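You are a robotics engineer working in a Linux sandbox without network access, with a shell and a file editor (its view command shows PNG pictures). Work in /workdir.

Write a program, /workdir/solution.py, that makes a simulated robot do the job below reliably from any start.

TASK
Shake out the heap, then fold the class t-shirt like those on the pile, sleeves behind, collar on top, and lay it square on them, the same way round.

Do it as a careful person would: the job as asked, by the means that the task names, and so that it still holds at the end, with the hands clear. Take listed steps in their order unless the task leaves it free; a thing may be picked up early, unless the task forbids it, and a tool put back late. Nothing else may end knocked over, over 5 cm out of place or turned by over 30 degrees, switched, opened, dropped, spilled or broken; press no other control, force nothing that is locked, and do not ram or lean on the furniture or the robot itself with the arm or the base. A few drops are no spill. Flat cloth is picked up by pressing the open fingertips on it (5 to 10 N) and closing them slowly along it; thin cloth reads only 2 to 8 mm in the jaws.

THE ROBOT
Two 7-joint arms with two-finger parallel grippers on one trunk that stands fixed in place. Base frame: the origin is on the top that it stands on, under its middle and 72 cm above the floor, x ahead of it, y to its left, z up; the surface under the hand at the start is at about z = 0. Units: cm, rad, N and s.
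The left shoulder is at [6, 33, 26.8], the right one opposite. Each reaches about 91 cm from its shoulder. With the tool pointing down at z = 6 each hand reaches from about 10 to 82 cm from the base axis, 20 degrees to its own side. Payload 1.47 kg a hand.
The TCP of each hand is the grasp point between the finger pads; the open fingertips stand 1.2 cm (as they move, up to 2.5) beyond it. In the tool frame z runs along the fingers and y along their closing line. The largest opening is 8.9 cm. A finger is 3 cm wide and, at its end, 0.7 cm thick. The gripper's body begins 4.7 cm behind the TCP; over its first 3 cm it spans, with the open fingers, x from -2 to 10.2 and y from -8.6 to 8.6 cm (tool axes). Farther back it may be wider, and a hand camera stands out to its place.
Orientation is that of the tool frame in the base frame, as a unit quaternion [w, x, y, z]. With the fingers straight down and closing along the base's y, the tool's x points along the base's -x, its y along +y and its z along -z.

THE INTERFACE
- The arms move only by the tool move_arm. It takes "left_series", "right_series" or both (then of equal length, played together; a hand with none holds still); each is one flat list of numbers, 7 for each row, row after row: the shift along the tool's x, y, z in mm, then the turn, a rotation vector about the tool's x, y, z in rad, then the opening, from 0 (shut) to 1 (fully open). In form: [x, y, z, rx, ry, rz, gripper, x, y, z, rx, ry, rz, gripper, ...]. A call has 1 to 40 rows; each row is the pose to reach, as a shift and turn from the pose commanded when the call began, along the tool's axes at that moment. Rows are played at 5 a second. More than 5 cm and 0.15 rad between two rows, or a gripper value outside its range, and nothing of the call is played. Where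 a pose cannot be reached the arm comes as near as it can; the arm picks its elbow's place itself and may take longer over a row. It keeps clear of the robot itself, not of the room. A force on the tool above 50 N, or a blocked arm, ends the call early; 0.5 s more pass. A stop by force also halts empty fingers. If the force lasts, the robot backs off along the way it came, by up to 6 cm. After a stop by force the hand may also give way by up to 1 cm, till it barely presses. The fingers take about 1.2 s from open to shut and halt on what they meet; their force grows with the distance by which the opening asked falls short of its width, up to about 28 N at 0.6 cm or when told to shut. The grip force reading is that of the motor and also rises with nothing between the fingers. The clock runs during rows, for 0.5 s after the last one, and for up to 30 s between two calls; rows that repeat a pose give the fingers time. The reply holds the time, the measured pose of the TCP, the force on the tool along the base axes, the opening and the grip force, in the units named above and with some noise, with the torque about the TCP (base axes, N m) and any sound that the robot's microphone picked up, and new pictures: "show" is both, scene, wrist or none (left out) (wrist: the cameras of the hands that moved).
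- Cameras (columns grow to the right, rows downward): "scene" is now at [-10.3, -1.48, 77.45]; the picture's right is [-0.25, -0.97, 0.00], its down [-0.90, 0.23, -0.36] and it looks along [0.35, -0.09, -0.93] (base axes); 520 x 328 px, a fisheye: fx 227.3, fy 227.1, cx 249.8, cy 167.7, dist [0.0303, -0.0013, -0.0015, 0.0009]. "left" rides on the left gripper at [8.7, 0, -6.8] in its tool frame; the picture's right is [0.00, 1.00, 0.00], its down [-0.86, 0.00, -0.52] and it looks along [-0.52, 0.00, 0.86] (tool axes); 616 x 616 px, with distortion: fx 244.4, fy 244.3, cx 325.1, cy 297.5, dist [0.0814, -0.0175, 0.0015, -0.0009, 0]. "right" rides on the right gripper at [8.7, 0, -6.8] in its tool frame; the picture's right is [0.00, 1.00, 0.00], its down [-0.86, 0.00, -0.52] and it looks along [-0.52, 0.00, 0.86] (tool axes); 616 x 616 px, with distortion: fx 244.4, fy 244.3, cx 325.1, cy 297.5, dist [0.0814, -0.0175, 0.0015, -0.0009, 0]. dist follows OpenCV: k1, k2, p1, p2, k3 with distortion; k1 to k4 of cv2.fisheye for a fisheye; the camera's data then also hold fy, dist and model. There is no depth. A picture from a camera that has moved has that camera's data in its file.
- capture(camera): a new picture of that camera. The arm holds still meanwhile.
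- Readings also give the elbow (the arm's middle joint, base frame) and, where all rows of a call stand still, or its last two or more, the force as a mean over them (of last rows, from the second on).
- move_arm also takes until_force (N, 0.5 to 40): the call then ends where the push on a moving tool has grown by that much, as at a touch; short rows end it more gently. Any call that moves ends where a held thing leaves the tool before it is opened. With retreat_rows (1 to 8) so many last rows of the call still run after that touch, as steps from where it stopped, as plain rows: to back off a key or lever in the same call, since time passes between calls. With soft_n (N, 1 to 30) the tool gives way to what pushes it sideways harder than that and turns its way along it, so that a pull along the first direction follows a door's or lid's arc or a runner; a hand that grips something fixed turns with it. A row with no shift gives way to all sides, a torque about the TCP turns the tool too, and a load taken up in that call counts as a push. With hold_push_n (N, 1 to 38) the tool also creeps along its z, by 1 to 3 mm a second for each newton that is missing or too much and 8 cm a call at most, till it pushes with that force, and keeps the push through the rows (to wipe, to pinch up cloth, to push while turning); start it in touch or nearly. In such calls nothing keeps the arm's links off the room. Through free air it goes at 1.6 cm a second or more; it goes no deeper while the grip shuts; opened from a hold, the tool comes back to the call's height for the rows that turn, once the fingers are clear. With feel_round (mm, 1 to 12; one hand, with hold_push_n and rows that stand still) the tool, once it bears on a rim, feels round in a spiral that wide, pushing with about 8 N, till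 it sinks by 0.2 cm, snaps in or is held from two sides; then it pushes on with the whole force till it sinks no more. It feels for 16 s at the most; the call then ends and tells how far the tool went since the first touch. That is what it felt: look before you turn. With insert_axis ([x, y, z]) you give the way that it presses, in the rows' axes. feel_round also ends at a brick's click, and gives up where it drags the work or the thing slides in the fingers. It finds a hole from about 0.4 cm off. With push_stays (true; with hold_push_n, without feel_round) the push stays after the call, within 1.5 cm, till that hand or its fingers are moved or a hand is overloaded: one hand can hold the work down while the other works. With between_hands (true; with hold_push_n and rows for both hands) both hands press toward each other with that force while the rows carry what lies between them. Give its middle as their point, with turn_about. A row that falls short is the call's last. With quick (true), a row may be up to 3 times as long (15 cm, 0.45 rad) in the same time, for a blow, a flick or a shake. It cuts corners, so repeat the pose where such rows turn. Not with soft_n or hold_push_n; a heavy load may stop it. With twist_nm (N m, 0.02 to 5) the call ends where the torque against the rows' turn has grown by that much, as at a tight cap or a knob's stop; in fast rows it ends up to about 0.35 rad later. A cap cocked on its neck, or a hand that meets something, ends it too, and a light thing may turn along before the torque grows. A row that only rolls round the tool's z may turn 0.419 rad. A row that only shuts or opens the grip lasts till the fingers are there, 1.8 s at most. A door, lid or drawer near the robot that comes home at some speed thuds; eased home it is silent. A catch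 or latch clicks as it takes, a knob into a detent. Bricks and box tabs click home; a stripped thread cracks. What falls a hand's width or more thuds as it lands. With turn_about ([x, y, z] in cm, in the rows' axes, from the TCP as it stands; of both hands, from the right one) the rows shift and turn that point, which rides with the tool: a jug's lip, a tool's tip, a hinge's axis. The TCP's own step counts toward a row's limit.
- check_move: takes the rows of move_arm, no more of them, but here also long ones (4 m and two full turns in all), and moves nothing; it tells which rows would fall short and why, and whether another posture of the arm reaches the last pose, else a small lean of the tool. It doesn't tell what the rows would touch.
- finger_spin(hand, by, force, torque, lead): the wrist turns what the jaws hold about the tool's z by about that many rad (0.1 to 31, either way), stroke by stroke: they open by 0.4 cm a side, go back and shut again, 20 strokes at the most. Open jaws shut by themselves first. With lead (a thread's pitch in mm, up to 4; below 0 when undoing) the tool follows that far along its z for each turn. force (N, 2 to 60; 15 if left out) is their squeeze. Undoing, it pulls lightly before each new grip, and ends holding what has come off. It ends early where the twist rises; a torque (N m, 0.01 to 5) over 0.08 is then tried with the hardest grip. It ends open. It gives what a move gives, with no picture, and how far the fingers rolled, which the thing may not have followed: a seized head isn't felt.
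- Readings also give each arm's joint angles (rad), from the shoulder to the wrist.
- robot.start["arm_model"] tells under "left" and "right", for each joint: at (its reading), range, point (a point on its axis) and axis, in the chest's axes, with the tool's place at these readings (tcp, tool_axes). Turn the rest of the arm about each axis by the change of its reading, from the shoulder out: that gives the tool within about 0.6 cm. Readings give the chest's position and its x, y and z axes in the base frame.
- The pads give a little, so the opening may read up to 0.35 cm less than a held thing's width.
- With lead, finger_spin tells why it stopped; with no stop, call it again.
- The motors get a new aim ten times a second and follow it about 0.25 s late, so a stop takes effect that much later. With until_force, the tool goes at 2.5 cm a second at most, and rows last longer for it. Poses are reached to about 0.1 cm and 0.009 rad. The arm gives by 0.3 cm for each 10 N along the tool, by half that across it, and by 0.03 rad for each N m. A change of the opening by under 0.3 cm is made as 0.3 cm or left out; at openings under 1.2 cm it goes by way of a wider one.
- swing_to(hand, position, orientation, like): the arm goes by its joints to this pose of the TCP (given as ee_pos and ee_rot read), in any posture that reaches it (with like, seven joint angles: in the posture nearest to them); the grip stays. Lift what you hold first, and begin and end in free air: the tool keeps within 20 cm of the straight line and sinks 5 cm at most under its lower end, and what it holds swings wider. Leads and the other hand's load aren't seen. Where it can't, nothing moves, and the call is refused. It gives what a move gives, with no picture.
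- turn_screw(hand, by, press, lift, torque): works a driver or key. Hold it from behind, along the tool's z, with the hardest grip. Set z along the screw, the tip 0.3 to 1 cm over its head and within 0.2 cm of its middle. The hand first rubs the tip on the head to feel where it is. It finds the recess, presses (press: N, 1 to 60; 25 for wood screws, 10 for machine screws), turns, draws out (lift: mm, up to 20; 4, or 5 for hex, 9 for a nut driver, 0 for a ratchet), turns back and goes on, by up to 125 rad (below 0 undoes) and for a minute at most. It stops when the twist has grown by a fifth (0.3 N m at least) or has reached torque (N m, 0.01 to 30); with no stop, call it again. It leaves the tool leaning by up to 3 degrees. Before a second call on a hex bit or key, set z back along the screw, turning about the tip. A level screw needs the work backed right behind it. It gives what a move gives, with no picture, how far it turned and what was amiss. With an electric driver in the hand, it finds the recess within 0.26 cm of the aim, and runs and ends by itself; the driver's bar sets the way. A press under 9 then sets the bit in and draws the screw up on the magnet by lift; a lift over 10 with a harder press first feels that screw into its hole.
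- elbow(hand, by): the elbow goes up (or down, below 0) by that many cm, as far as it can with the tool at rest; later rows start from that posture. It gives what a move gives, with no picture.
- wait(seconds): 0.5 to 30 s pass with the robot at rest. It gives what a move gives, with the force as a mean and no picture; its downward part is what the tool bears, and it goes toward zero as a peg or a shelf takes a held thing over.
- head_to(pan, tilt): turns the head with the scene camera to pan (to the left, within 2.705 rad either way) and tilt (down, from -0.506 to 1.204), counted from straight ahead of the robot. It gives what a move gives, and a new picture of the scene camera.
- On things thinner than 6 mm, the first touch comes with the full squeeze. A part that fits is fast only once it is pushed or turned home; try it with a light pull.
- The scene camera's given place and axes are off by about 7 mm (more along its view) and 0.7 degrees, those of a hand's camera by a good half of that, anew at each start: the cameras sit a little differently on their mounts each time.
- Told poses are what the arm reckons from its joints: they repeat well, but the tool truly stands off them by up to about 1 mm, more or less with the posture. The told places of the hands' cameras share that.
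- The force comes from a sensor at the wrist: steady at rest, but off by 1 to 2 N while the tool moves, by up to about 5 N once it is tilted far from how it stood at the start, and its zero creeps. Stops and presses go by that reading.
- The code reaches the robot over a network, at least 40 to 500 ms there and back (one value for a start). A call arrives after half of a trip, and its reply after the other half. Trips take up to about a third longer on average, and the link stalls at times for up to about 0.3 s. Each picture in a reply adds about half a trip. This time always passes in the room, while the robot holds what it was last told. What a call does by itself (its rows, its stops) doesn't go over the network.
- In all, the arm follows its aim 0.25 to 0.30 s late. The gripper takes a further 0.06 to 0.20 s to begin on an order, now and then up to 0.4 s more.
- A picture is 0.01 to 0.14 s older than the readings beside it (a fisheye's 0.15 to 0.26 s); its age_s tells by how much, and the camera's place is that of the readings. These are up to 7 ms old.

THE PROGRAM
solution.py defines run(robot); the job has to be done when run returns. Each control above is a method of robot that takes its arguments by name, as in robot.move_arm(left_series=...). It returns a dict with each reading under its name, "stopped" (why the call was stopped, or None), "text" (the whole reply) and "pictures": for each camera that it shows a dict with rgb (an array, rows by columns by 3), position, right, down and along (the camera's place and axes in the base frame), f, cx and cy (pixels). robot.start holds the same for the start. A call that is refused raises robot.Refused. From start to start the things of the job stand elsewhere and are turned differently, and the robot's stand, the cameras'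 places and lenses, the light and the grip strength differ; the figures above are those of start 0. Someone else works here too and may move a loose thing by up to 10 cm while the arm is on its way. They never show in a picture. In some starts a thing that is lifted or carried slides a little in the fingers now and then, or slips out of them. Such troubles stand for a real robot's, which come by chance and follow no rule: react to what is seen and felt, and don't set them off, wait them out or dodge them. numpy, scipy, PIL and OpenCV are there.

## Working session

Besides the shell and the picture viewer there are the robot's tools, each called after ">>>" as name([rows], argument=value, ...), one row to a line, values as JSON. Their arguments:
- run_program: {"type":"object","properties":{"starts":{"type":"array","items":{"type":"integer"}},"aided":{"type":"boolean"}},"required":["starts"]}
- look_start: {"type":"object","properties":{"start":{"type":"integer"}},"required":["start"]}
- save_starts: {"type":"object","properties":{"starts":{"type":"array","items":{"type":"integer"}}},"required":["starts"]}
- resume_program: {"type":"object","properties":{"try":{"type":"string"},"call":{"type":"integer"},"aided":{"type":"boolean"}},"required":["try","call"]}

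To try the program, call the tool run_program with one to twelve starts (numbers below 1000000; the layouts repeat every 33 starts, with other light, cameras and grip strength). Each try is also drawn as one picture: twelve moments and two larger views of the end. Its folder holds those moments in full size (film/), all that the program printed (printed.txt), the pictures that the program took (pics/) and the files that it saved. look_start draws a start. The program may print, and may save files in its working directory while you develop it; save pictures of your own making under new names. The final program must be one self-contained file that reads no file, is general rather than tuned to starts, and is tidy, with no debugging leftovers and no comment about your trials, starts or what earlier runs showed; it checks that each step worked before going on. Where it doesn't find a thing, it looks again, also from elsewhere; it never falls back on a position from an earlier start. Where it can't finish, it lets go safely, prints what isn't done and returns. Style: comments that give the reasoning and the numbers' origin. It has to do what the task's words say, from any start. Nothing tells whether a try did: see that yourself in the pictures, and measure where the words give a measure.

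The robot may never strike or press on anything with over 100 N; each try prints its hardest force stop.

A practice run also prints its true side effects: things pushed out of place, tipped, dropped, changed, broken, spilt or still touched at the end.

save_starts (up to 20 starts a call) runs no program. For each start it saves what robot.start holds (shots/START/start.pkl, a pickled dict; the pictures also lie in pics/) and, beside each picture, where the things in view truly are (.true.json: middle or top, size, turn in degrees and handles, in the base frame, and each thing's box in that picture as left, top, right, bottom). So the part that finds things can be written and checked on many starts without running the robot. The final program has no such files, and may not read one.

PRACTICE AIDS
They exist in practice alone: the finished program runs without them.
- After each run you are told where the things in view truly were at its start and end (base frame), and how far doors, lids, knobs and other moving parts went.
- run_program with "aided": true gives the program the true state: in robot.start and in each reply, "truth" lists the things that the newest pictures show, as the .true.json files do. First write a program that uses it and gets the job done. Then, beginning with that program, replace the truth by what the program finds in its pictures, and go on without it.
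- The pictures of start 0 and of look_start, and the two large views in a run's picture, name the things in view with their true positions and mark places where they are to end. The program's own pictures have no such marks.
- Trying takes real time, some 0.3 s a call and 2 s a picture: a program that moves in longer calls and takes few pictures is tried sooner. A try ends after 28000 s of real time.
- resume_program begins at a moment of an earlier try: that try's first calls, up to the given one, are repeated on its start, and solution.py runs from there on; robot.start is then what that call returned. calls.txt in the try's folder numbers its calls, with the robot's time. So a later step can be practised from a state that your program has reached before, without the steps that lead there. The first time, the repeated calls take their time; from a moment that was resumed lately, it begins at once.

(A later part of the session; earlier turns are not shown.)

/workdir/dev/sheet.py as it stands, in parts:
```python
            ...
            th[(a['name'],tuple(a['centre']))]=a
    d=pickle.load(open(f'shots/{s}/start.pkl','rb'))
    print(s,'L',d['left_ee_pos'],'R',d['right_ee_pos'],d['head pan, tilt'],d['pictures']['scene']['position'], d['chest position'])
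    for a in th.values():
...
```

View /workdir/v/sheet0.jpg

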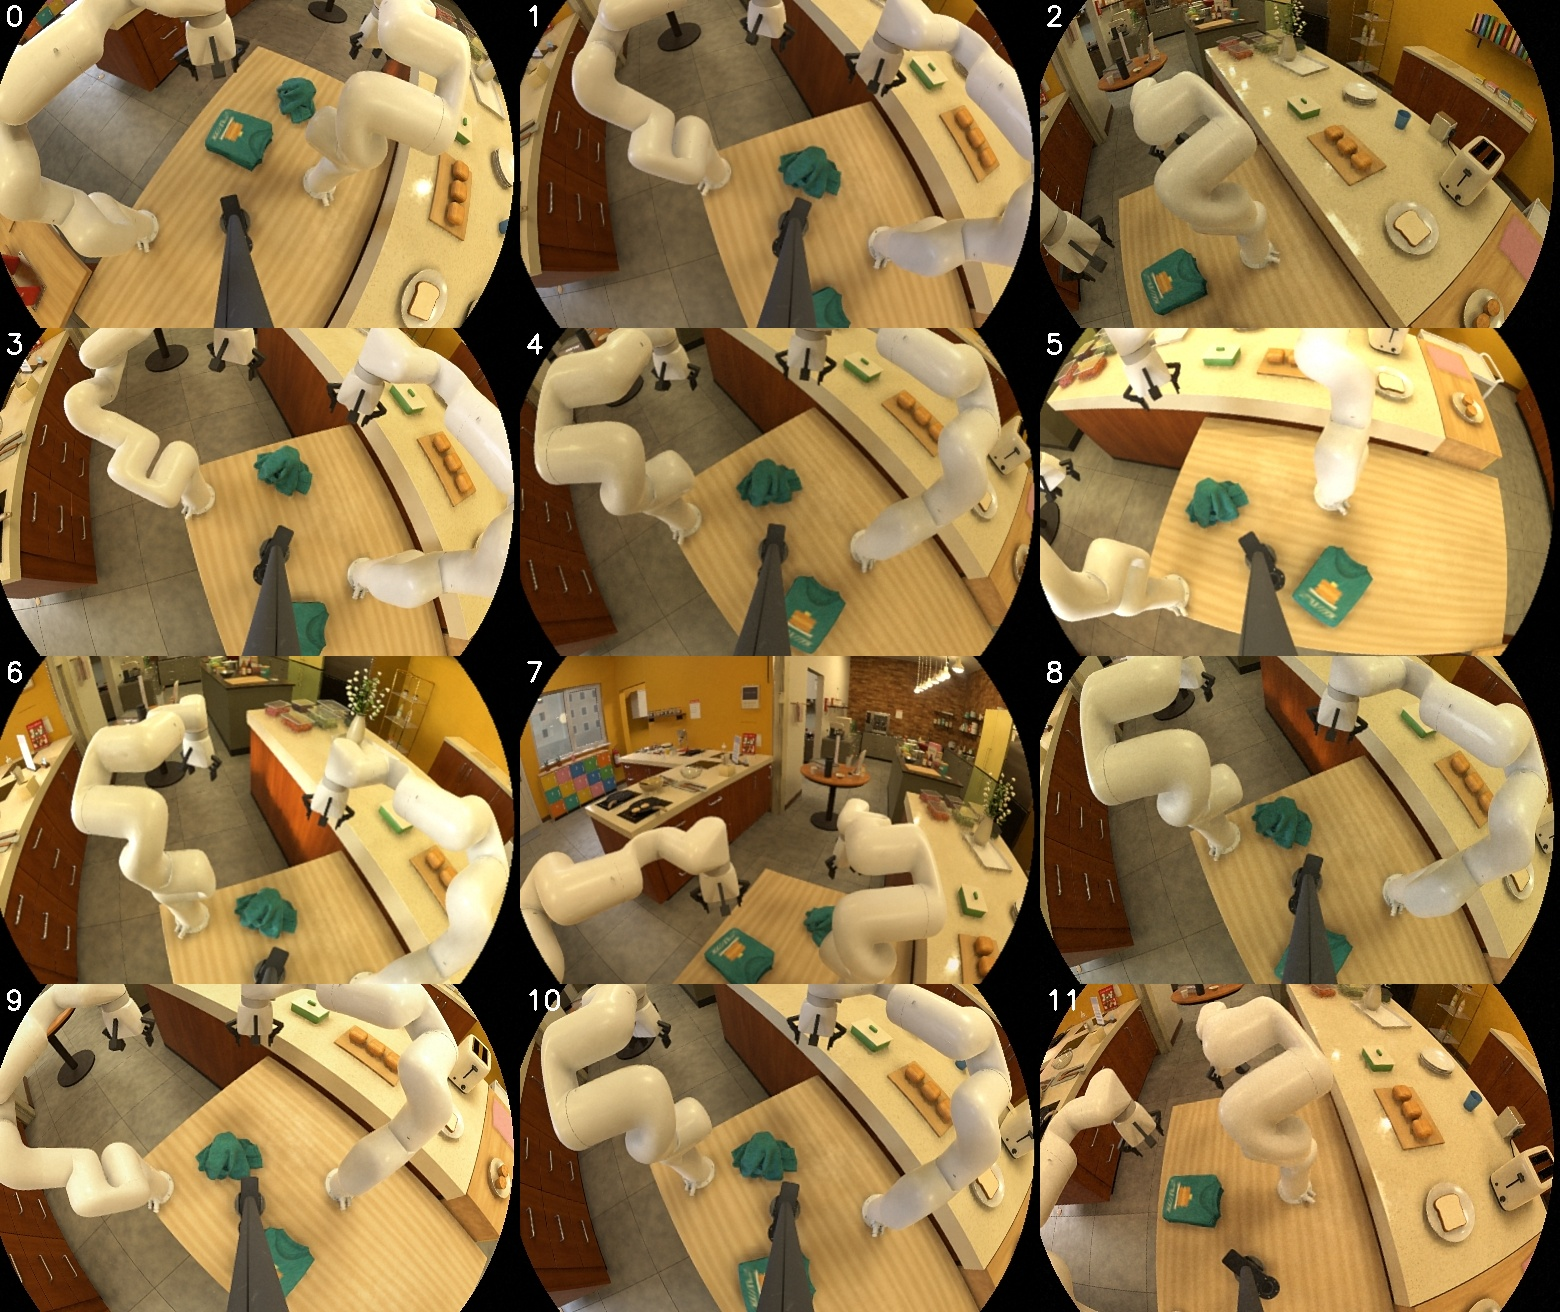

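View /workdir/v/sheet1.jpg

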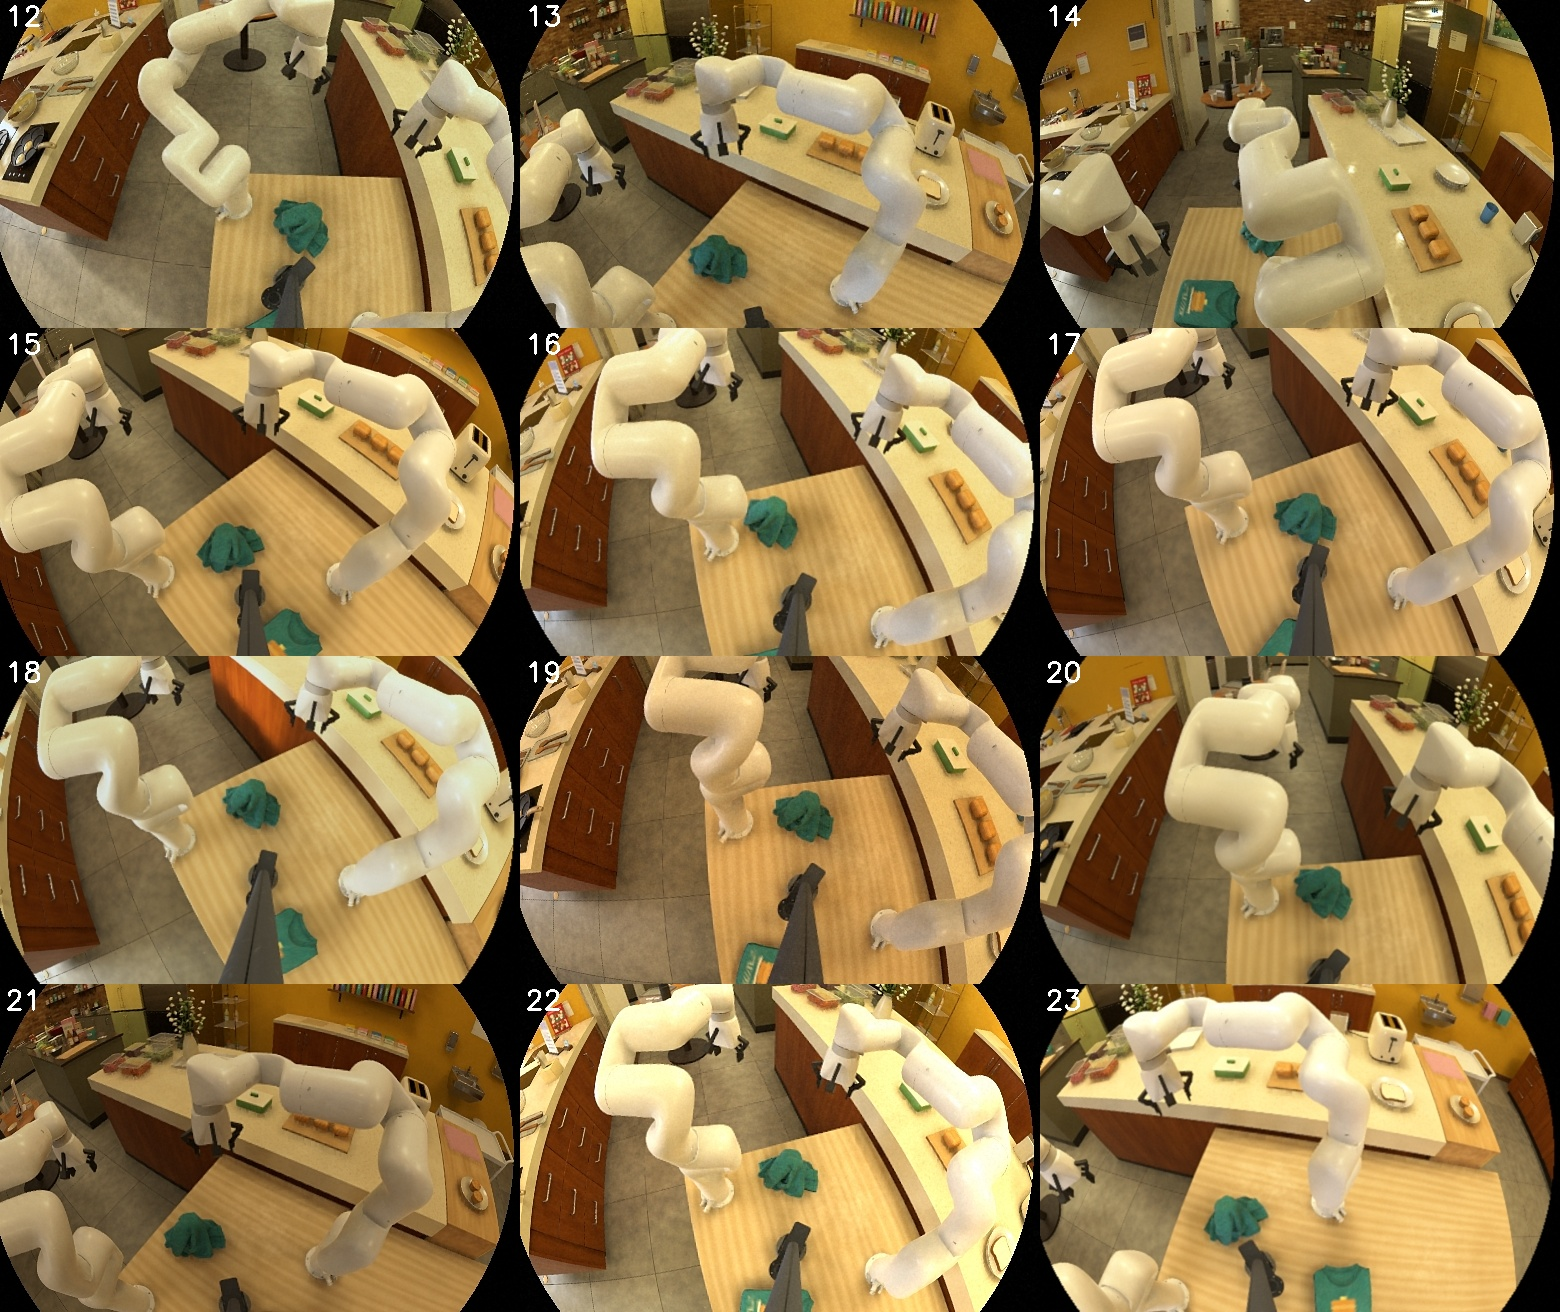

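View /workdir/v/sheet2.jpg

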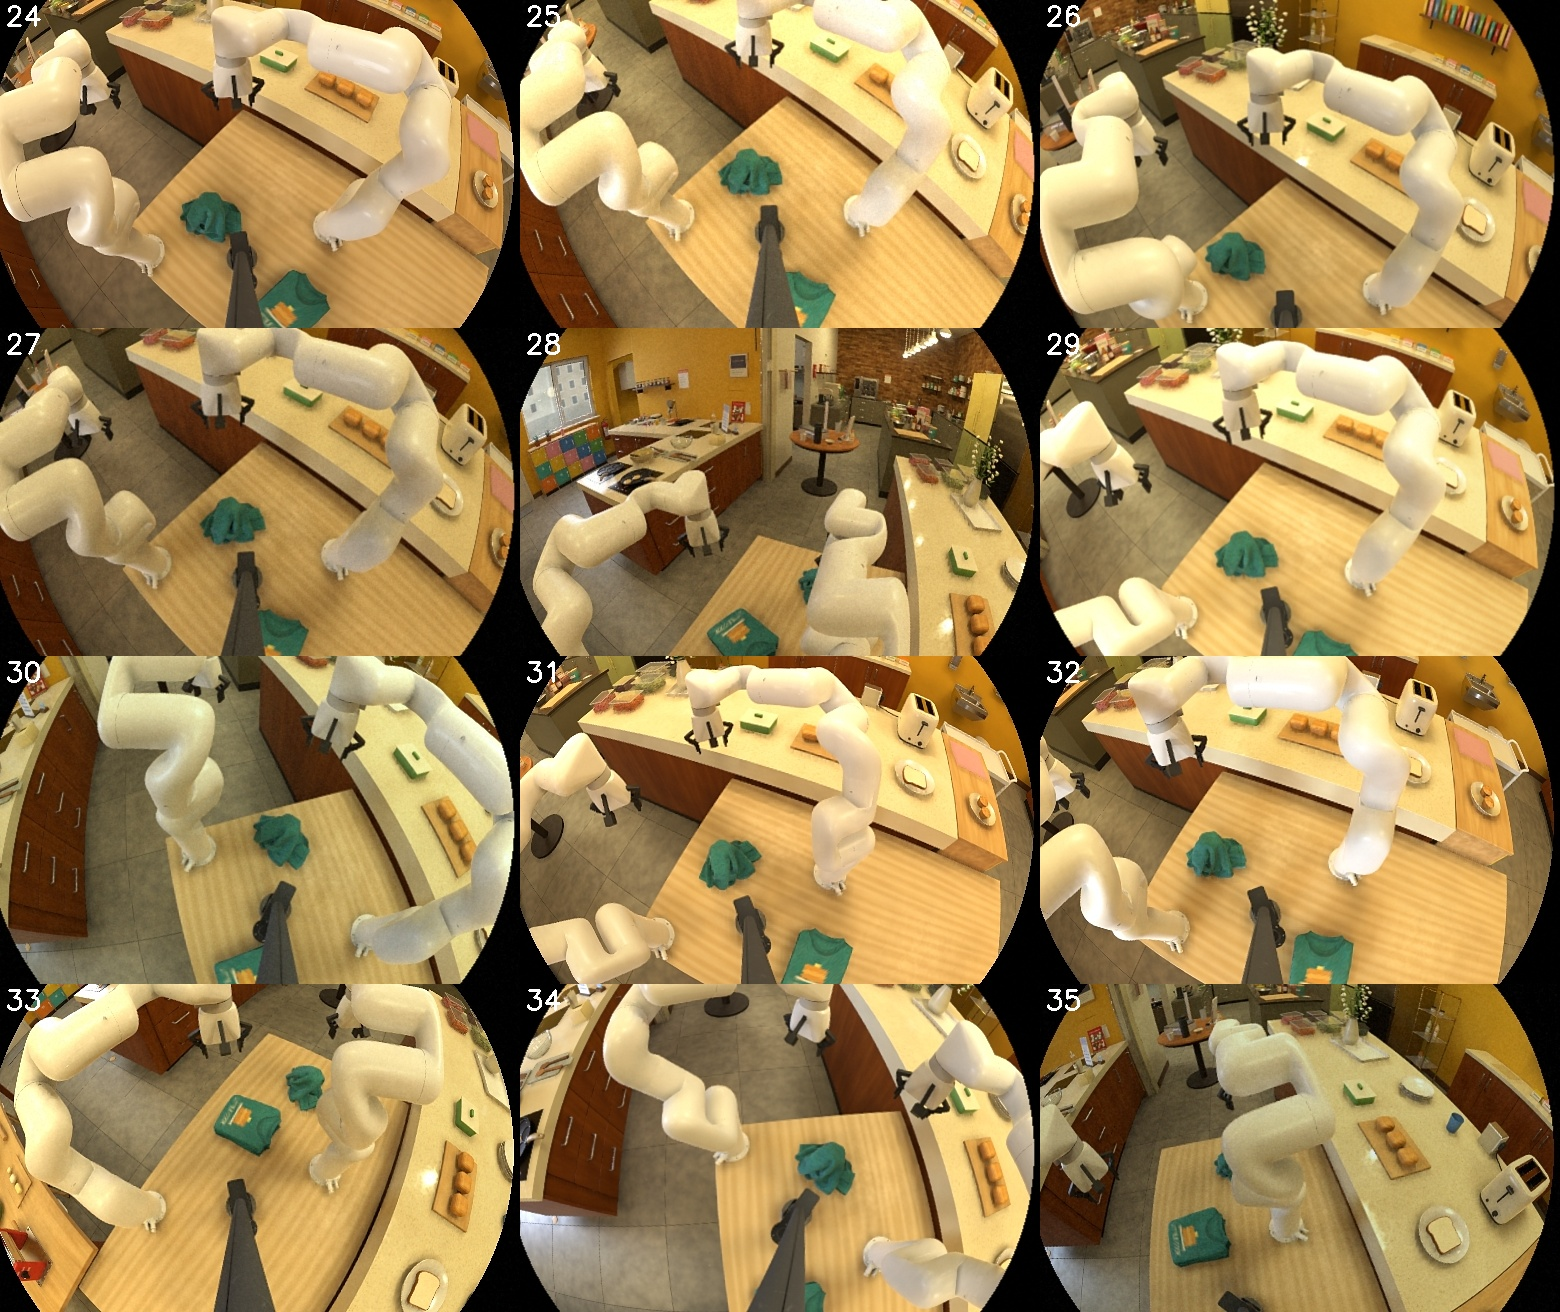

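```bash
cd /workdir; cat > dev/cam.py <<'E'
import numpy as np, cv2, json, pickle
def project(p, P):
    P=np.asarray(P,float); d=P-np.asarray(p['position'])
    x=d@np.asarray(p['right']); y=d@np.asarray(p['down']); z=d@np.asarray(p['along'])
    k=p['dist']
    if p['model']=='fisheye':
        r=np.hypot(x,y)+1e-9; th=np.arctan2(r,z)
        t2=th*th; td=th*(1+k[0]*t2+k[1]*t2**2+k[2]*t2**3+k[3]*t2**4)
        u=x/r*td; v=y/r*td; ok=th<1.15
    else:
        zz=np.maximum(z,1e-3); a=x/zz; b=y/zz; r2=a*a+b*b
        g=1+k[0]*r2+k[1]*r2**2+k[4]*r2**3
        u=a*g+2*k[2]*a*b+k[3]*(r2+2*a*a); v=b*g+k[2]*(r2+2*b*b)+2*k[3]*a*b
        ok=(z>0.1)&(r2<3.6)
    return np.stack([p['f']*u+p['cx'],p['fy']*v+p['cy']],-1),ok
def topview(p,x0,x1,y0,y1,res,z=0):
    xs=np.arange(x1,x0,-res); ys=np.arange(y1,y0,-res)
    X,Y=np.meshgrid(xs,ys,indexing='ij')
    uv,ok=project(p,np.stack([X,Y,np.full_like(X,z)],-1))
    uv[~ok]=-10
    return cv2.remap(p['rgb'],uv[...,0].astype('f4'),uv[...,1].astype('f4'),cv2.INTER_LINEAR)
def load(path):
    p=json.load(open(path[:-4]+'.json')); p['rgb']=cv2.imread(path)[...,::-1].copy(); return p
E
cat > dev/tops.py <<'E'
from cam import *
ims=[]
for s in range(33):
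    d=pickle.load(open(f'shots/{s}/start.pkl','rb'))
    im=topview(d['pictures']['scene'],-70,80,-90,60,0.5)[...,::-1].copy()
    for g in range(-80,81,20):
        cv2.line(im,(0,int((80-g)*2)),(300,int((80-g)*2)),(255,255,255) if g==0 else (120,120,120),1)
        cv2.line(im,(int((60-g)*2),0),(int((60-g)*2),300),(255,255,255) if g==0 else (120,120,120),1)
    cv2.putText(im,str(s),(5,25),0,0.9,(255,255,255),2)
    ims.append(im)
ims+= [ims[0]*0]*3
cv2.imwrite('v/tops.jpg',np.vstack([np.hstack(ims[i*6:i*6+6]) for i in range(6)]))
E
PYTHONPATH=dev python3 dev/tops.py
```

```text
Traceback (most recent call last):
  File "/workdir/dev/tops.py", line 1, in <module>
    from cam import *
  File "/workdir/dev/cam.py", line 1, in <module>
    import numpy as np, cv2, json, pickle
ModuleNotFoundError: No module named 'cv2'
```

View /workdir/v/tops.jpg

```text
The path /workdir/v/tops.jpg does not exist. Please provide a valid path.
```

View /workdir/v/tops.jpg

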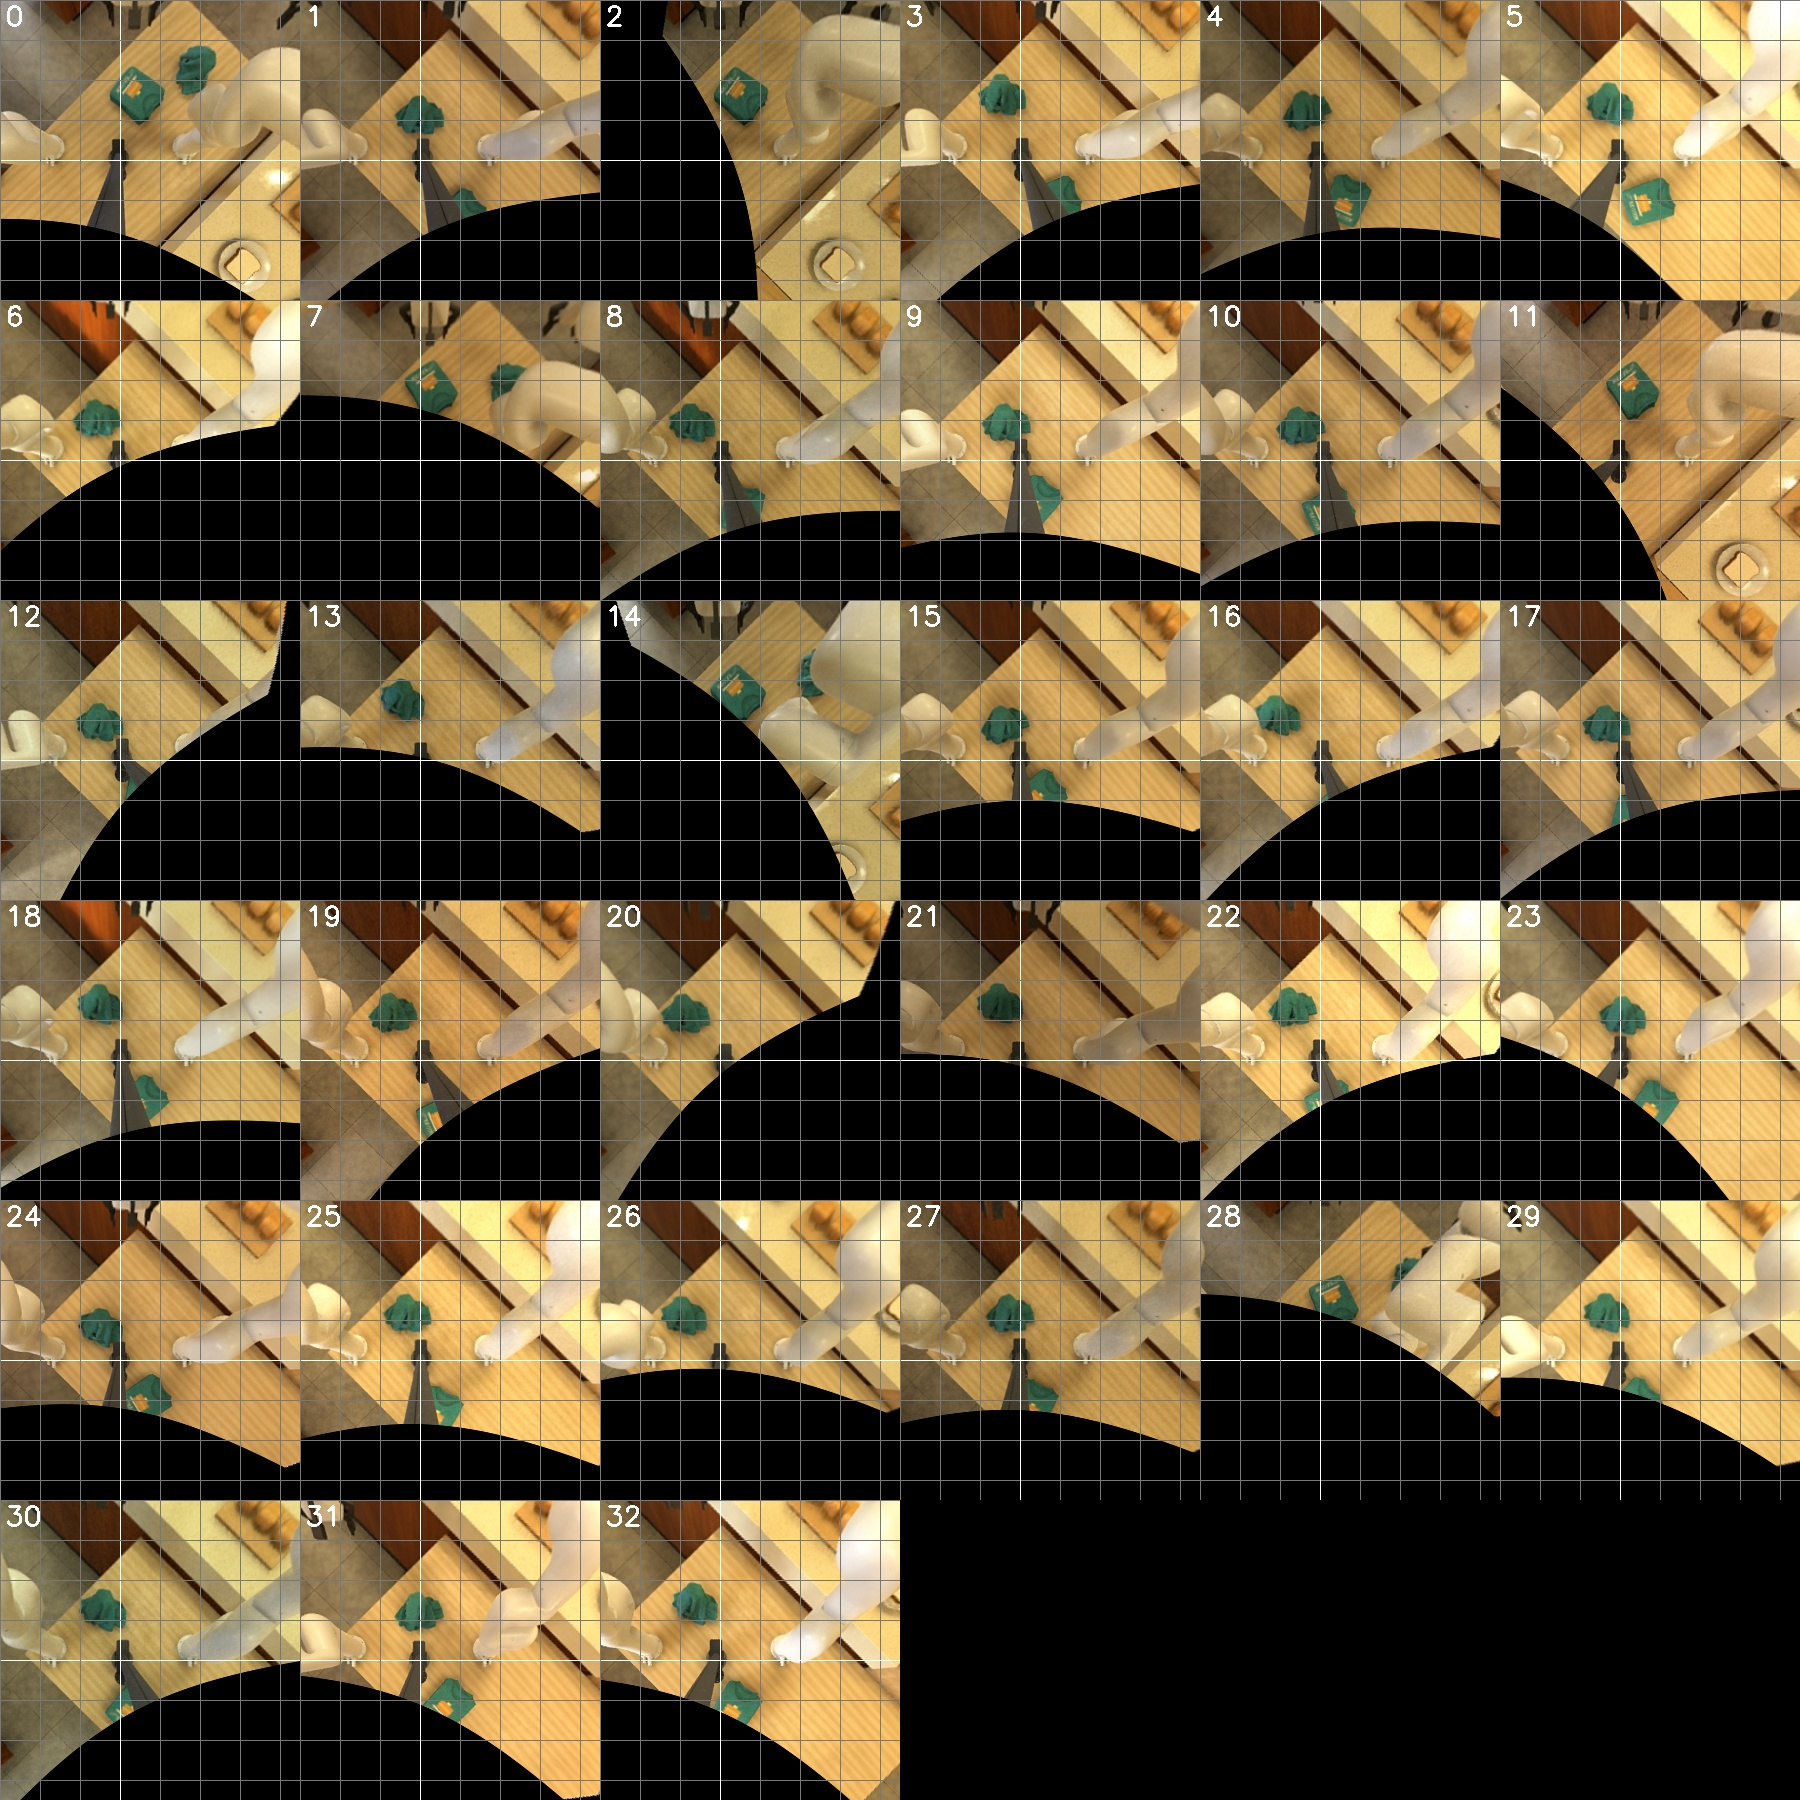

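```bash
cd /workdir; cat > dev/base0.py <<'E'
import numpy as np, cv2, time, json, pickle
from scipy.spatial.transform import Rotation as Rot, Slerp
def quat2R(q): return Rot.from_quat([q[1],q[2],q[3],q[0]]).as_matrix()
def R2quat(R):
    q=Rot.from_matrix(R).as_quat(); return [float(q[3]),float(q[0]),float(q[1]),float(q[2])]
def unit(v): v=np.asarray(v,float); return v/np.linalg.norm(v)
def frame(z,x):
    z=unit(z); x=np.asarray(x,float); x=unit(x-z*(x@z)); return np.stack([x,np.cross(z,x),z],1)
def down(yaw):
    return frame([0,0,-1],[-np.cos(yaw),-np.sin(yaw),0])
class Bot:
    def __init__(s,robot):
        s.r=robot; s.last=robot.start; s.t0=time.time(); s.g={'left':1.,'right':1.}
    def pose(s,h): return np.array(s.last[h+'_ee_pos'],float),quat2R(s.last[h+'_ee_rot'])
    def log(s,tag):
        l=s.last
        print(f"[{time.time()-s.t0:6.1f} t={l['t']:.1f}] {tag}", *[f"{h[0]} {l[h+'_ee_pos']} w{l[h+'_grip_width']} F{l[h+'_wrist_force']} q{l[h+'_joint angles']}" for h in ('left','right')], l.get('stopped'),flush=True)
    def go(s,step=4.,astep=0.13,show=None,hold=0,**kw):
        tg={h:kw.pop(h) for h in ('left','right') if h in kw}
        n=1; st={}
        for h,(p,R,g) in tg.items():
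            p0,R0=s.pose(h); p=p0 if p is None else np.array(p,float); R=R0 if R is None else R
            g=s.g[h] if g is None else g
            rv=Rot.from_matrix(R0.T@R).as_rotvec(); st[h]=(p0,R0,p,rv,s.g[h],g)
            n=max(n,int(np.ceil(np.linalg.norm(p-p0)/step)),int(np.ceil(np.linalg.norm(rv)/astep)))
        n=max(n,kw.pop('rows',1))
        ts=list(np.arange(1,n+1)/n)+[1.]*hold
        for i in range(0,len(ts),40):
            ser={}
            for h,(p0,R0,p,rv,g0,g) in st.items():
                pc,Rc=s.pose(h); rows=[]
                for t in ts[i:i+40]:
                    rows+=list(Rc.T@(p0+(p-p0)*t-pc)*10)+list(Rot.from_matrix(Rc.T@R0@Rot.from_rotvec(rv*t).as_matrix()).as_rotvec())+[g0+(g-g0)*t]
                ser[h+'_series']=[float(a) for a in rows]
                s.g[h]=g
            if show and i+40>=len(ts): ser['show']=show
            s.last=s.r.move_arm(**ser,**kw)
            if s.last.get('stopped'): break
        s.log('go'); return s.last
    def swing(s,h,p,R,like=None):
        kw={} if like is None else {'like':[float(a) for a in like]}
        try: s.last=s.r.swing_to(hand=h,position=[float(a) for a in p],orientation=R2quat(R),**kw)
        except s.r.Refused as e: print('refused',e); return False
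        s.log('swing'); return True
    def head(s,pan,tilt):
        s.last=s.r.head_to(pan=pan,tilt=tilt); s.log('head'); return s.last['pictures']['scene']
    def cap(s,c):
        r=s.r.capture(camera=c); s.log('cap '+c); return r['pictures'][c]
E
cat dev/base0.py > solution.py; cat >> solution.py <<'E'
def run(robot):
    b=Bot(robot)
    print(robot.start.get('truth'))
    b.head(-2.7,1.2); print(b.last['text']); print(b.last.get('truth'))
    b.head(-1.57,1.2)
    b.head(0,1.2)
    T=[t for t in b.last['truth'] if 'teal' in t['name']][0] if isinstance(b.last['truth'],list) else None
    c=np.array(T['centre'])
    b.go(left=([40,30,35],down(0),1),right=([c[0]+3,c[1],20],down(0),1),show='wrist')
    b.go(right=([c[0]+3,c[1],4],None,1),show='wrist')
    b.go(right=(None,None,0),rows=6,hold=2,show='wrist'); print(b.last['text'])
    b.go(right=([32,-5,55],None,0),show='both'); print(b.last.get('truth'))
    b.go(left=([36,30,35],frame([-0.2,-1,0.2],[0,0,1]),1),show='both')
    b.last=robot.wait(seconds=3); b.log('wait')
    b.head(0,0.8)
    b.go(right=([32,-5,15],None,0),show='both')
    b.go(right=(None,None,1),rows=3,hold=3,show='both')
    b.go(right=([32,-25,35],None,1),show='both')
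E
```

```text
(no output)
```

>>> run_program(starts=[1], aided=true)

```text
start 1: the program ran to its end; ended at 36 s after 13 calls; force stops 0; side effects: none; picture: runs/004_start1/film.png
truly, at the start (base frame, cm): teal class t-shirt middle [20.2, 1.6, 3.2], its own corners (two of the hem, then the upper outer ends) [[14.1, 6.7, 0.1], [20.0, 2.3, 0.1], [17.2, -9.0, 0.1], [21.4, 11.0, 0.1]], the middle of its top edge [24.9, -5.7, 0.5], 21% lying open
truly, at the end (base frame, cm): teal class t-shirt middle [30.1, -4.6, 3.6], its own corners (two of the hem, then the upper outer ends) [[22.9, -4.5, 0.2], [27.7, -2.9, 2.4], [28.7, -11.1, 0.1], [30.9, -0.6, 0.1]], the middle of its top edge [35.0, -6.7, 0.2], 15% lying open
71, -2.642]
left_elbow: [1.92, 47.3, 52.61]
right_ee_pos: [23.26, 1.73, 4.16]
right_ee_rot: [-0.001, -0.001, 1.0, -0.001]
right_wrist_force: [-0.5, -1.2, 5.1]
right_mean force: [0.04, -0.77, 3.2]
right_wrist_torque: [-0.06, 0.06, -0.01]
right_grip_width: 2.08
right_grasp_force: 26.9
right_joint angles: [0.764, 0.11, 0.335, 2.546, -0.072, 0.494, -1.981]
right_elbow: [10.71, -26.11, 55.41]
right joints allow a turn about the tool's z of: [5.061, -1.047]
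chest position: [-0.0, 0.01, 26.8]
chest axes: [[1.0, 0.0, 0.0], [0.0, 1.0, 0.0], [0.0, 0.0, 1.0]]
head pan, tilt: [0.002, 1.199]
[  84.4 t=18.1] go l [40.02, 29.98, 34.99] w8.88 F[0.1, 0.0, 0.1] q[1.066, -0.651, -0.679, 2.108, -0.391, 1.571, -2.642] r [31.91, -5.15, 54.87] w2.03 F[0.4, 0.4, -0.6] q[0.651, -0.037, 0.161, 1.105, 0.009, 2.075, -2.325] None
[{'name': 'teal class t-shirt', 'centre': [29.0, -4.9, 49.0], 'corners': [[36.4, -3.2, 41.7], [21.7, 1.7, 45.7], [20.7, -6.5, 43.2], [33.0, -10.2, 47.1]], 'top_z': 57.9, 'own_corners': [[23.0, -4.3, 40.5], [27.4, -3.2, 48.5], [27.9, -10.1, 41.0], [32.2, -1.5, 35.0]], 'lies_open': 0.12, 'neck': [33.9, -6.5, 43.8]}]
[ 117.7 t=22.4] go l [36.03, 30.03, 34.98] w8.88 F[-0.4, -0.2, -0.1] q[1.194, -0.529, -1.712, 2.304, 0.866, 1.89, -2.234] r [31.91, -5.13, 54.85] w2.03 F[0.0, 0.1, -0.3] q[0.653, -0.038, 0.161, 1.108, 0.009, 2.072, -2.325] None
[ 142.7 t=26.0] wait l [36.03, 30.01, 34.98] w8.88 F[-0.5, -0.2, -0.1] q[1.196, -0.529, -1.712, 2.302, 0.866, 1.89, -2.234] r [31.91, -5.13, 54.85] w2.03 F[0.1, 0.1, -0.3] q[0.653, -0.038, 0.161, 1.108, 0.009, 2.072, -2.325] None
[ 152.6 t=27.3] head l [36.03, 30.01, 34.98] w8.88 F[-0.4, -0.2, -0.1] q[1.196, -0.529, -1.712, 2.302, 0.866, 1.89, -2.234] r [31.91, -5.13, 54.85] w2.03 F[0.2, 0.0, -0.2] q[0.653, -0.038, 0.161, 1.108, 0.009, 2.072, -2.325] None
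[ 174.7 t=29.9] go l [36.04, 30.0, 34.98] w8.88 F[-0.4, -0.2, -0.1] q[1.196, -0.529, -1.712, 2.302, 0.866, 1.89, -2.234] r [32.06, -5.04, 15.03] w2.03 F[0.2, -0.3, -0.2] q[0.651, -0.185, 0.166, 2.477, 0.042, 0.848, -2.354] None
[ 192.1 t=33.2] go l [36.04, 30.01, 34.98] w8.88 F[-0.3, -0.1, 0.0] q[1.196, -0.531, -1.712, 2.302, 0.866, 1.89, -2.234] r [32.03, -5.05, 14.99] w8.88 F[0.1, -0.1, 0.4] q[0.653, -0.187, 0.166, 2.48, 0.044, 0.846, -2.354] None
[ 195.1 t=35.4] go l [36.04, 30.01, 34.98] w8.88 F[-0.4, -0.3, -0.1] q[1.196, -0.531, -1.712, 2.302, 0.864, 1.89, -2.234] r [31.96, -25.03, 35.04] w8.88 F[0.3, 0.0, 0.0] q[0.517, -0.71, -0.143, 2.288, -0.089, 1.555, -2.731] None
```

```bash
cd /workdir; ls runs runs/*
```

```text
runs:
002_start1
004_start1

runs/002_start1:
pics

runs/004_start1:
calls.txt
film
film.png
pics
printed.txt
solution.py
```

```bash
cd /workdir; cut -c1-260 runs/004_start1/printed.txt | head -60; cat runs/004_start1/calls.txt | cut -c1-200; ls runs/004_start1/pics runs/004_start1/film
```

```text
[{'name': 'teal class t-shirt', 'centre': [20.2, 1.6, 3.2], 'corners': [[21.7, 13.7, 0.4], [16.3, 12.2, 0.4], [15.7, -10.3, 0.9], [24.5, -8.4, 0.2]], 'top_z': 11.1, 'own_corners': [[14.1, 6.7, 0.1], [20.0, 2.3, 0.1], [17.2, -9.0, 0.1], [21.4, 11.0, 0.1]], 'lie
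[   3.7 t=3.2] head l [41.84, 27.13, 31.58] w8.88 F[0.0, 0.0, 0.0] q[1.115, -0.571, -0.73, 2.157, -0.372, 1.443, -2.618] r [38.86, -4.75, 31.47] w8.88 F[0.0, 0.0, 0.0] q[0.625, -0.155, 0.079, 1.96, 0.012, 1.337, -2.442] None
t: 3.2
left_ee_pos: [41.84, 27.13, 31.58]
left_ee_rot: [-0.001, -0.001, 1.0, 0.001]
left_wrist_force: [0.0, 0.0, 0.0]
left_wrist_torque: [0.01, 0.01, 0.0]
left_grip_width: 8.88
left_grasp_force: 0.0
left_joint angles: [1.115, -0.571, -0.73, 2.157, -0.372, 1.443, -2.618]
left_elbow: [3.6, 45.79, 53.6]
right_ee_pos: [38.86, -4.75, 31.47]
right_ee_rot: [0.0, 0.0, 1.0, 0.0]
right_wrist_force: [0.0, 0.0, 0.0]
right_wrist_torque: [0.01, -0.01, 0.0]
right_grip_width: 8.88
right_grasp_force: 0.2
right_joint angles: [0.625, -0.155, 0.079, 1.96, 0.012, 1.337, -2.442]
right_elbow: [6.29, -32.32, 56.61]
chest position: [-0.0, 0.01, 26.8]
chest axes: [[1.0, 0.0, 0.0], [0.0, 1.0, 0.0], [0.0, 0.0, 1.0]]
head pan, tilt: [-2.698, 1.199]
[{'name': 'teal class t-shirt', 'centre': [20.2, 1.6, 3.2], 'corners': [[21.7, 13.7, 0.4], [16.3, 12.2, 0.4], [15.7, -10.3, 0.9], [24.5, -8.4, 0.2]], 'top_z': 11.1, 'own_corners': [[14.1, 6.7, 0.1], [20.0, 2.3, 0.1], [17.2, -9.0, 0.1], [21.4, 11.0, 0.1]], 'lie
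[   5.8 t=5.0] head l [41.84, 27.13, 31.58] w8.88 F[0.0, 0.0, 0.0] q[1.115, -0.571, -0.73, 2.157, -0.372, 1.443, -2.618] r [38.86, -4.75, 31.47] w8.88 F[0.2, -0.1, 0.0] q[0.625, -0.157, 0.079, 1.96, 0.012, 1.337, -2.443] None
[   8.1 t=7.1] head l [41.84, 27.13, 31.58] w8.88 F[-0.1, 0.1, 0.0] q[1.115, -0.571, -0.73, 2.157, -0.372, 1.443, -2.618] r [38.86, -4.75, 31.47] w8.88 F[0.1, -0.1, 0.2] q[0.625, -0.157, 0.079, 1.96, 0.012, 1.337, -2.442] None
[  10.9 t=8.9] go l [40.02, 30.01, 35.01] w8.88 F[0.1, 0.1, 0.1] q[1.065, -0.653, -0.677, 2.108, -0.391, 1.571, -2.642] r [23.15, 1.54, 20.02] w8.88 F[0.1, 0.2, 0.4] q[0.784, -0.26, 0.311, 2.382, 0.091, 1.009, -2.107] None
[  16.7 t=10.6] go l [40.02, 29.99, 34.99] w8.88 F[0.2, 0.0, 0.1] q[1.066, -0.651, -0.679, 2.108, -0.391, 1.571, -2.642] r [23.22, 1.69, 4.06] w8.88 F[0.3, 0.2, 1.0] q[0.766, 0.112, 0.333, 2.55, -0.077, 0.49, -1.976] None
[  52.7 t=14.7] go l [40.02, 29.99, 34.98] w8.88 F[0.2, 0.1, 0.1] q[1.066, -0.651, -0.679, 2.108, -0.391, 1.571, -2.642] r [23.26, 1.73, 4.16] w2.08 F[-0.5, -1.2, 5.1] q[0.764, 0.11, 0.335, 2.546, -0.072, 0.494, -1.981] None
t: 14.7
left_ee_pos: [40.02, 29.99, 34.98]
left_ee_rot: [-0.001, -0.002, 1.0, 0.001]
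left_wrist_force: [0.2, 0.1, 0.1]
left_mean force: [0.14, 0.02, 0.11]
left_wrist_torque: [0.0, 0.03, 0.0]
left_grip_width: 8.88
left_grasp_force: 0.1
left_joint angles: [1.066, -0.651, -0.679, 2.108, -0.391, 1.571, -2.642]
left_elbow: [1.92, 47.3, 52.61]
right_ee_pos: [23.26, 1.73, 4.16]
right_ee_rot: [-0.001, -0.001, 1.0, -0.001]
right_wrist_force: [-0.5, -1.2, 5.1]
right_mean force: [0.04, -0.77, 3.2]
right_wrist_torque: [-0.06, 0.06, -0.01]
right_grip_width: 2.08
right_grasp_force: 26.9
right_joint angles: [0.764, 0.11, 0.335, 2.546, -0.072, 0.494, -1.981]
right_elbow: [10.71, -26.11, 55.41]
right joints allow a turn about the tool's z of: [5.061, -1.047]
chest position: [-0.0, 0.01, 26.8]
chest axes: [[1.0, 0.0, 0.0], [0.0, 1.0, 0.0], [0.0, 0.0, 1.0]]
head pan, tilt: [0.002, 1.199]
[  84.4 t=18.1] go l [40.02, 29.98, 34.99] w8.88 F[0.1, 0.0, 0.1] q[1.066, -0.651, -0.679, 2.108, -0.391, 1.571, -2.642] r [31.91, -5.15, 54.87] w2.03 F[0.4, 0.4, -0.6] q[0.651, -0.037, 0.161, 1.105, 0.009, 2.075, -2.325] None
[{'name': 'teal class t-shirt', 'centre': [29.0, -4.9, 49.0], 'corners': [[36.4, -3.2, 41.7], [21.7, 1.7, 45.7], [20.7, -6.5, 43.2], [33.0, -10.2, 47.1]], 'top_z': 57.9, 'own_corners': [[23.0, -4.3, 40.5], [27.4, -3.2, 48.5], [27.9, -10.1, 41.0], [32.2, -1.5, 
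[ 117.7 t=22.4] go l [36.03, 30.03, 34.98] w8.88 F[-0.4, -0.2, -0.1] q[1.194, -0.529, -1.712, 2.304, 0.866, 1.89, -2.234] r [31.91, -5.13, 54.85] w2.03 F[0.0, 0.1, -0.3] q[0.653, -0.038, 0.161, 1.108, 0.009, 2.072, -2.325] None
[ 142.7 t=26.0] wait l [36.03, 30.01, 34.98] w8.88 F[-0.5, -0.2, -0.1] q[1.196, -0.529, -1.712, 2.302, 0.866, 1.89, -2.234] r [31.91, -5.13, 54.85] w2.03 F[0.1, 0.1, -0.3] q[0.653, -0.038, 0.161, 1.108, 0.009, 2.072, -2.325] None
[ 152.6 t=27.3] head l [36.03, 30.01, 34.98] w8.88 F[-0.4, -0.2, -0.1] q[1.196, -0.529, -1.712, 2.302, 0.866, 1.89, -2.234] r [31.91, -5.13, 54.85] w2.03 F[0.2, 0.0, -0.2] q[0.653, -0.038, 0.161, 1.108, 0.009, 2.072, -2.325] None
[ 174.7 t=29.9] go l [36.04, 30.0, 34.98] w8.88 F[-0.4, -0.2, -0.1] q[1.196, -0.529, -1.712, 2.302, 0.866, 1.89, -2.234] r [32.06, -5.04, 15.03] w2.03 F[0.2, -0.3, -0.2] q[0.651, -0.185, 0.166, 2.477, 0.042, 0.848, -2.354] None
[ 192.1 t=33.2] go l [36.04, 30.01, 34.98] w8.88 F[-0.3, -0.1, 0.0] q[1.196, -0.531, -1.712, 2.302, 0.866, 1.89, -2.234] r [32.03, -5.05, 14.99] w8.88 F[0.1, -0.1, 0.4] q[0.653, -0.187, 0.166, 2.48, 0.044, 0.846, -2.354] None
[ 195.1 t=35.4] go l [36.04, 30.01, 34.98] w8.88 F[-0.4, -0.3, -0.1] q[1.196, -0.531, -1.712, 2.302, 0.864, 1.89, -2.234] r [31.96, -25.03, 35.04] w8.88 F[0.3, 0.0, 0.0] q[0.517, -0.71, -0.143, 2.288, -0.089, 1.555, -2.731] None
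1 3.2 s head_to
2 5.0 s head_to
3 7.1 s head_to
4 8.9 s move_arm
5 10.6 s move_arm
6 14.7 s move_arm
7 18.1 s move_arm
8 22.4 s move_arm
9 26.0 s wait
10 27.3 s head_to
11 29.9 s move_arm
12 33.2 s move_arm
13 35.4 s move_arm
runs/004_start1/film:
00_0s.png
01_3s.png
02_5s.png
03_7s.png
04_15s.png
05_18s.png
06_22s.png
07_27s.png
08_30s.png
09_33s.png
10_35s.png
11_36s.png

runs/004_start1/pics:
000_left.json
000_left.png
000_right.json
000_right.png
000_scene.json
000_scene.png
001_scene.json
001_scene.png
002_scene.json
002_scene.png
003_scene.json
003_scene.png
004_left.json
004_left.png
004_right.json
004_right.png
005_right.json
005_right.png
006_right.json
006_right.png
008_right.json
008_right.png
008_scene.json
008_scene.png
009_left.json
009_left.png
009_scene.json
009_scene.png
011_scene.json
011_scene.png
012_right.json
012_right.png
012_scene.json
012_scene.png
013_right.json
013_right.png
013_scene.json
013_scene.png
014_right.json
014_right.png
014_scene.json
014_scene.png
```

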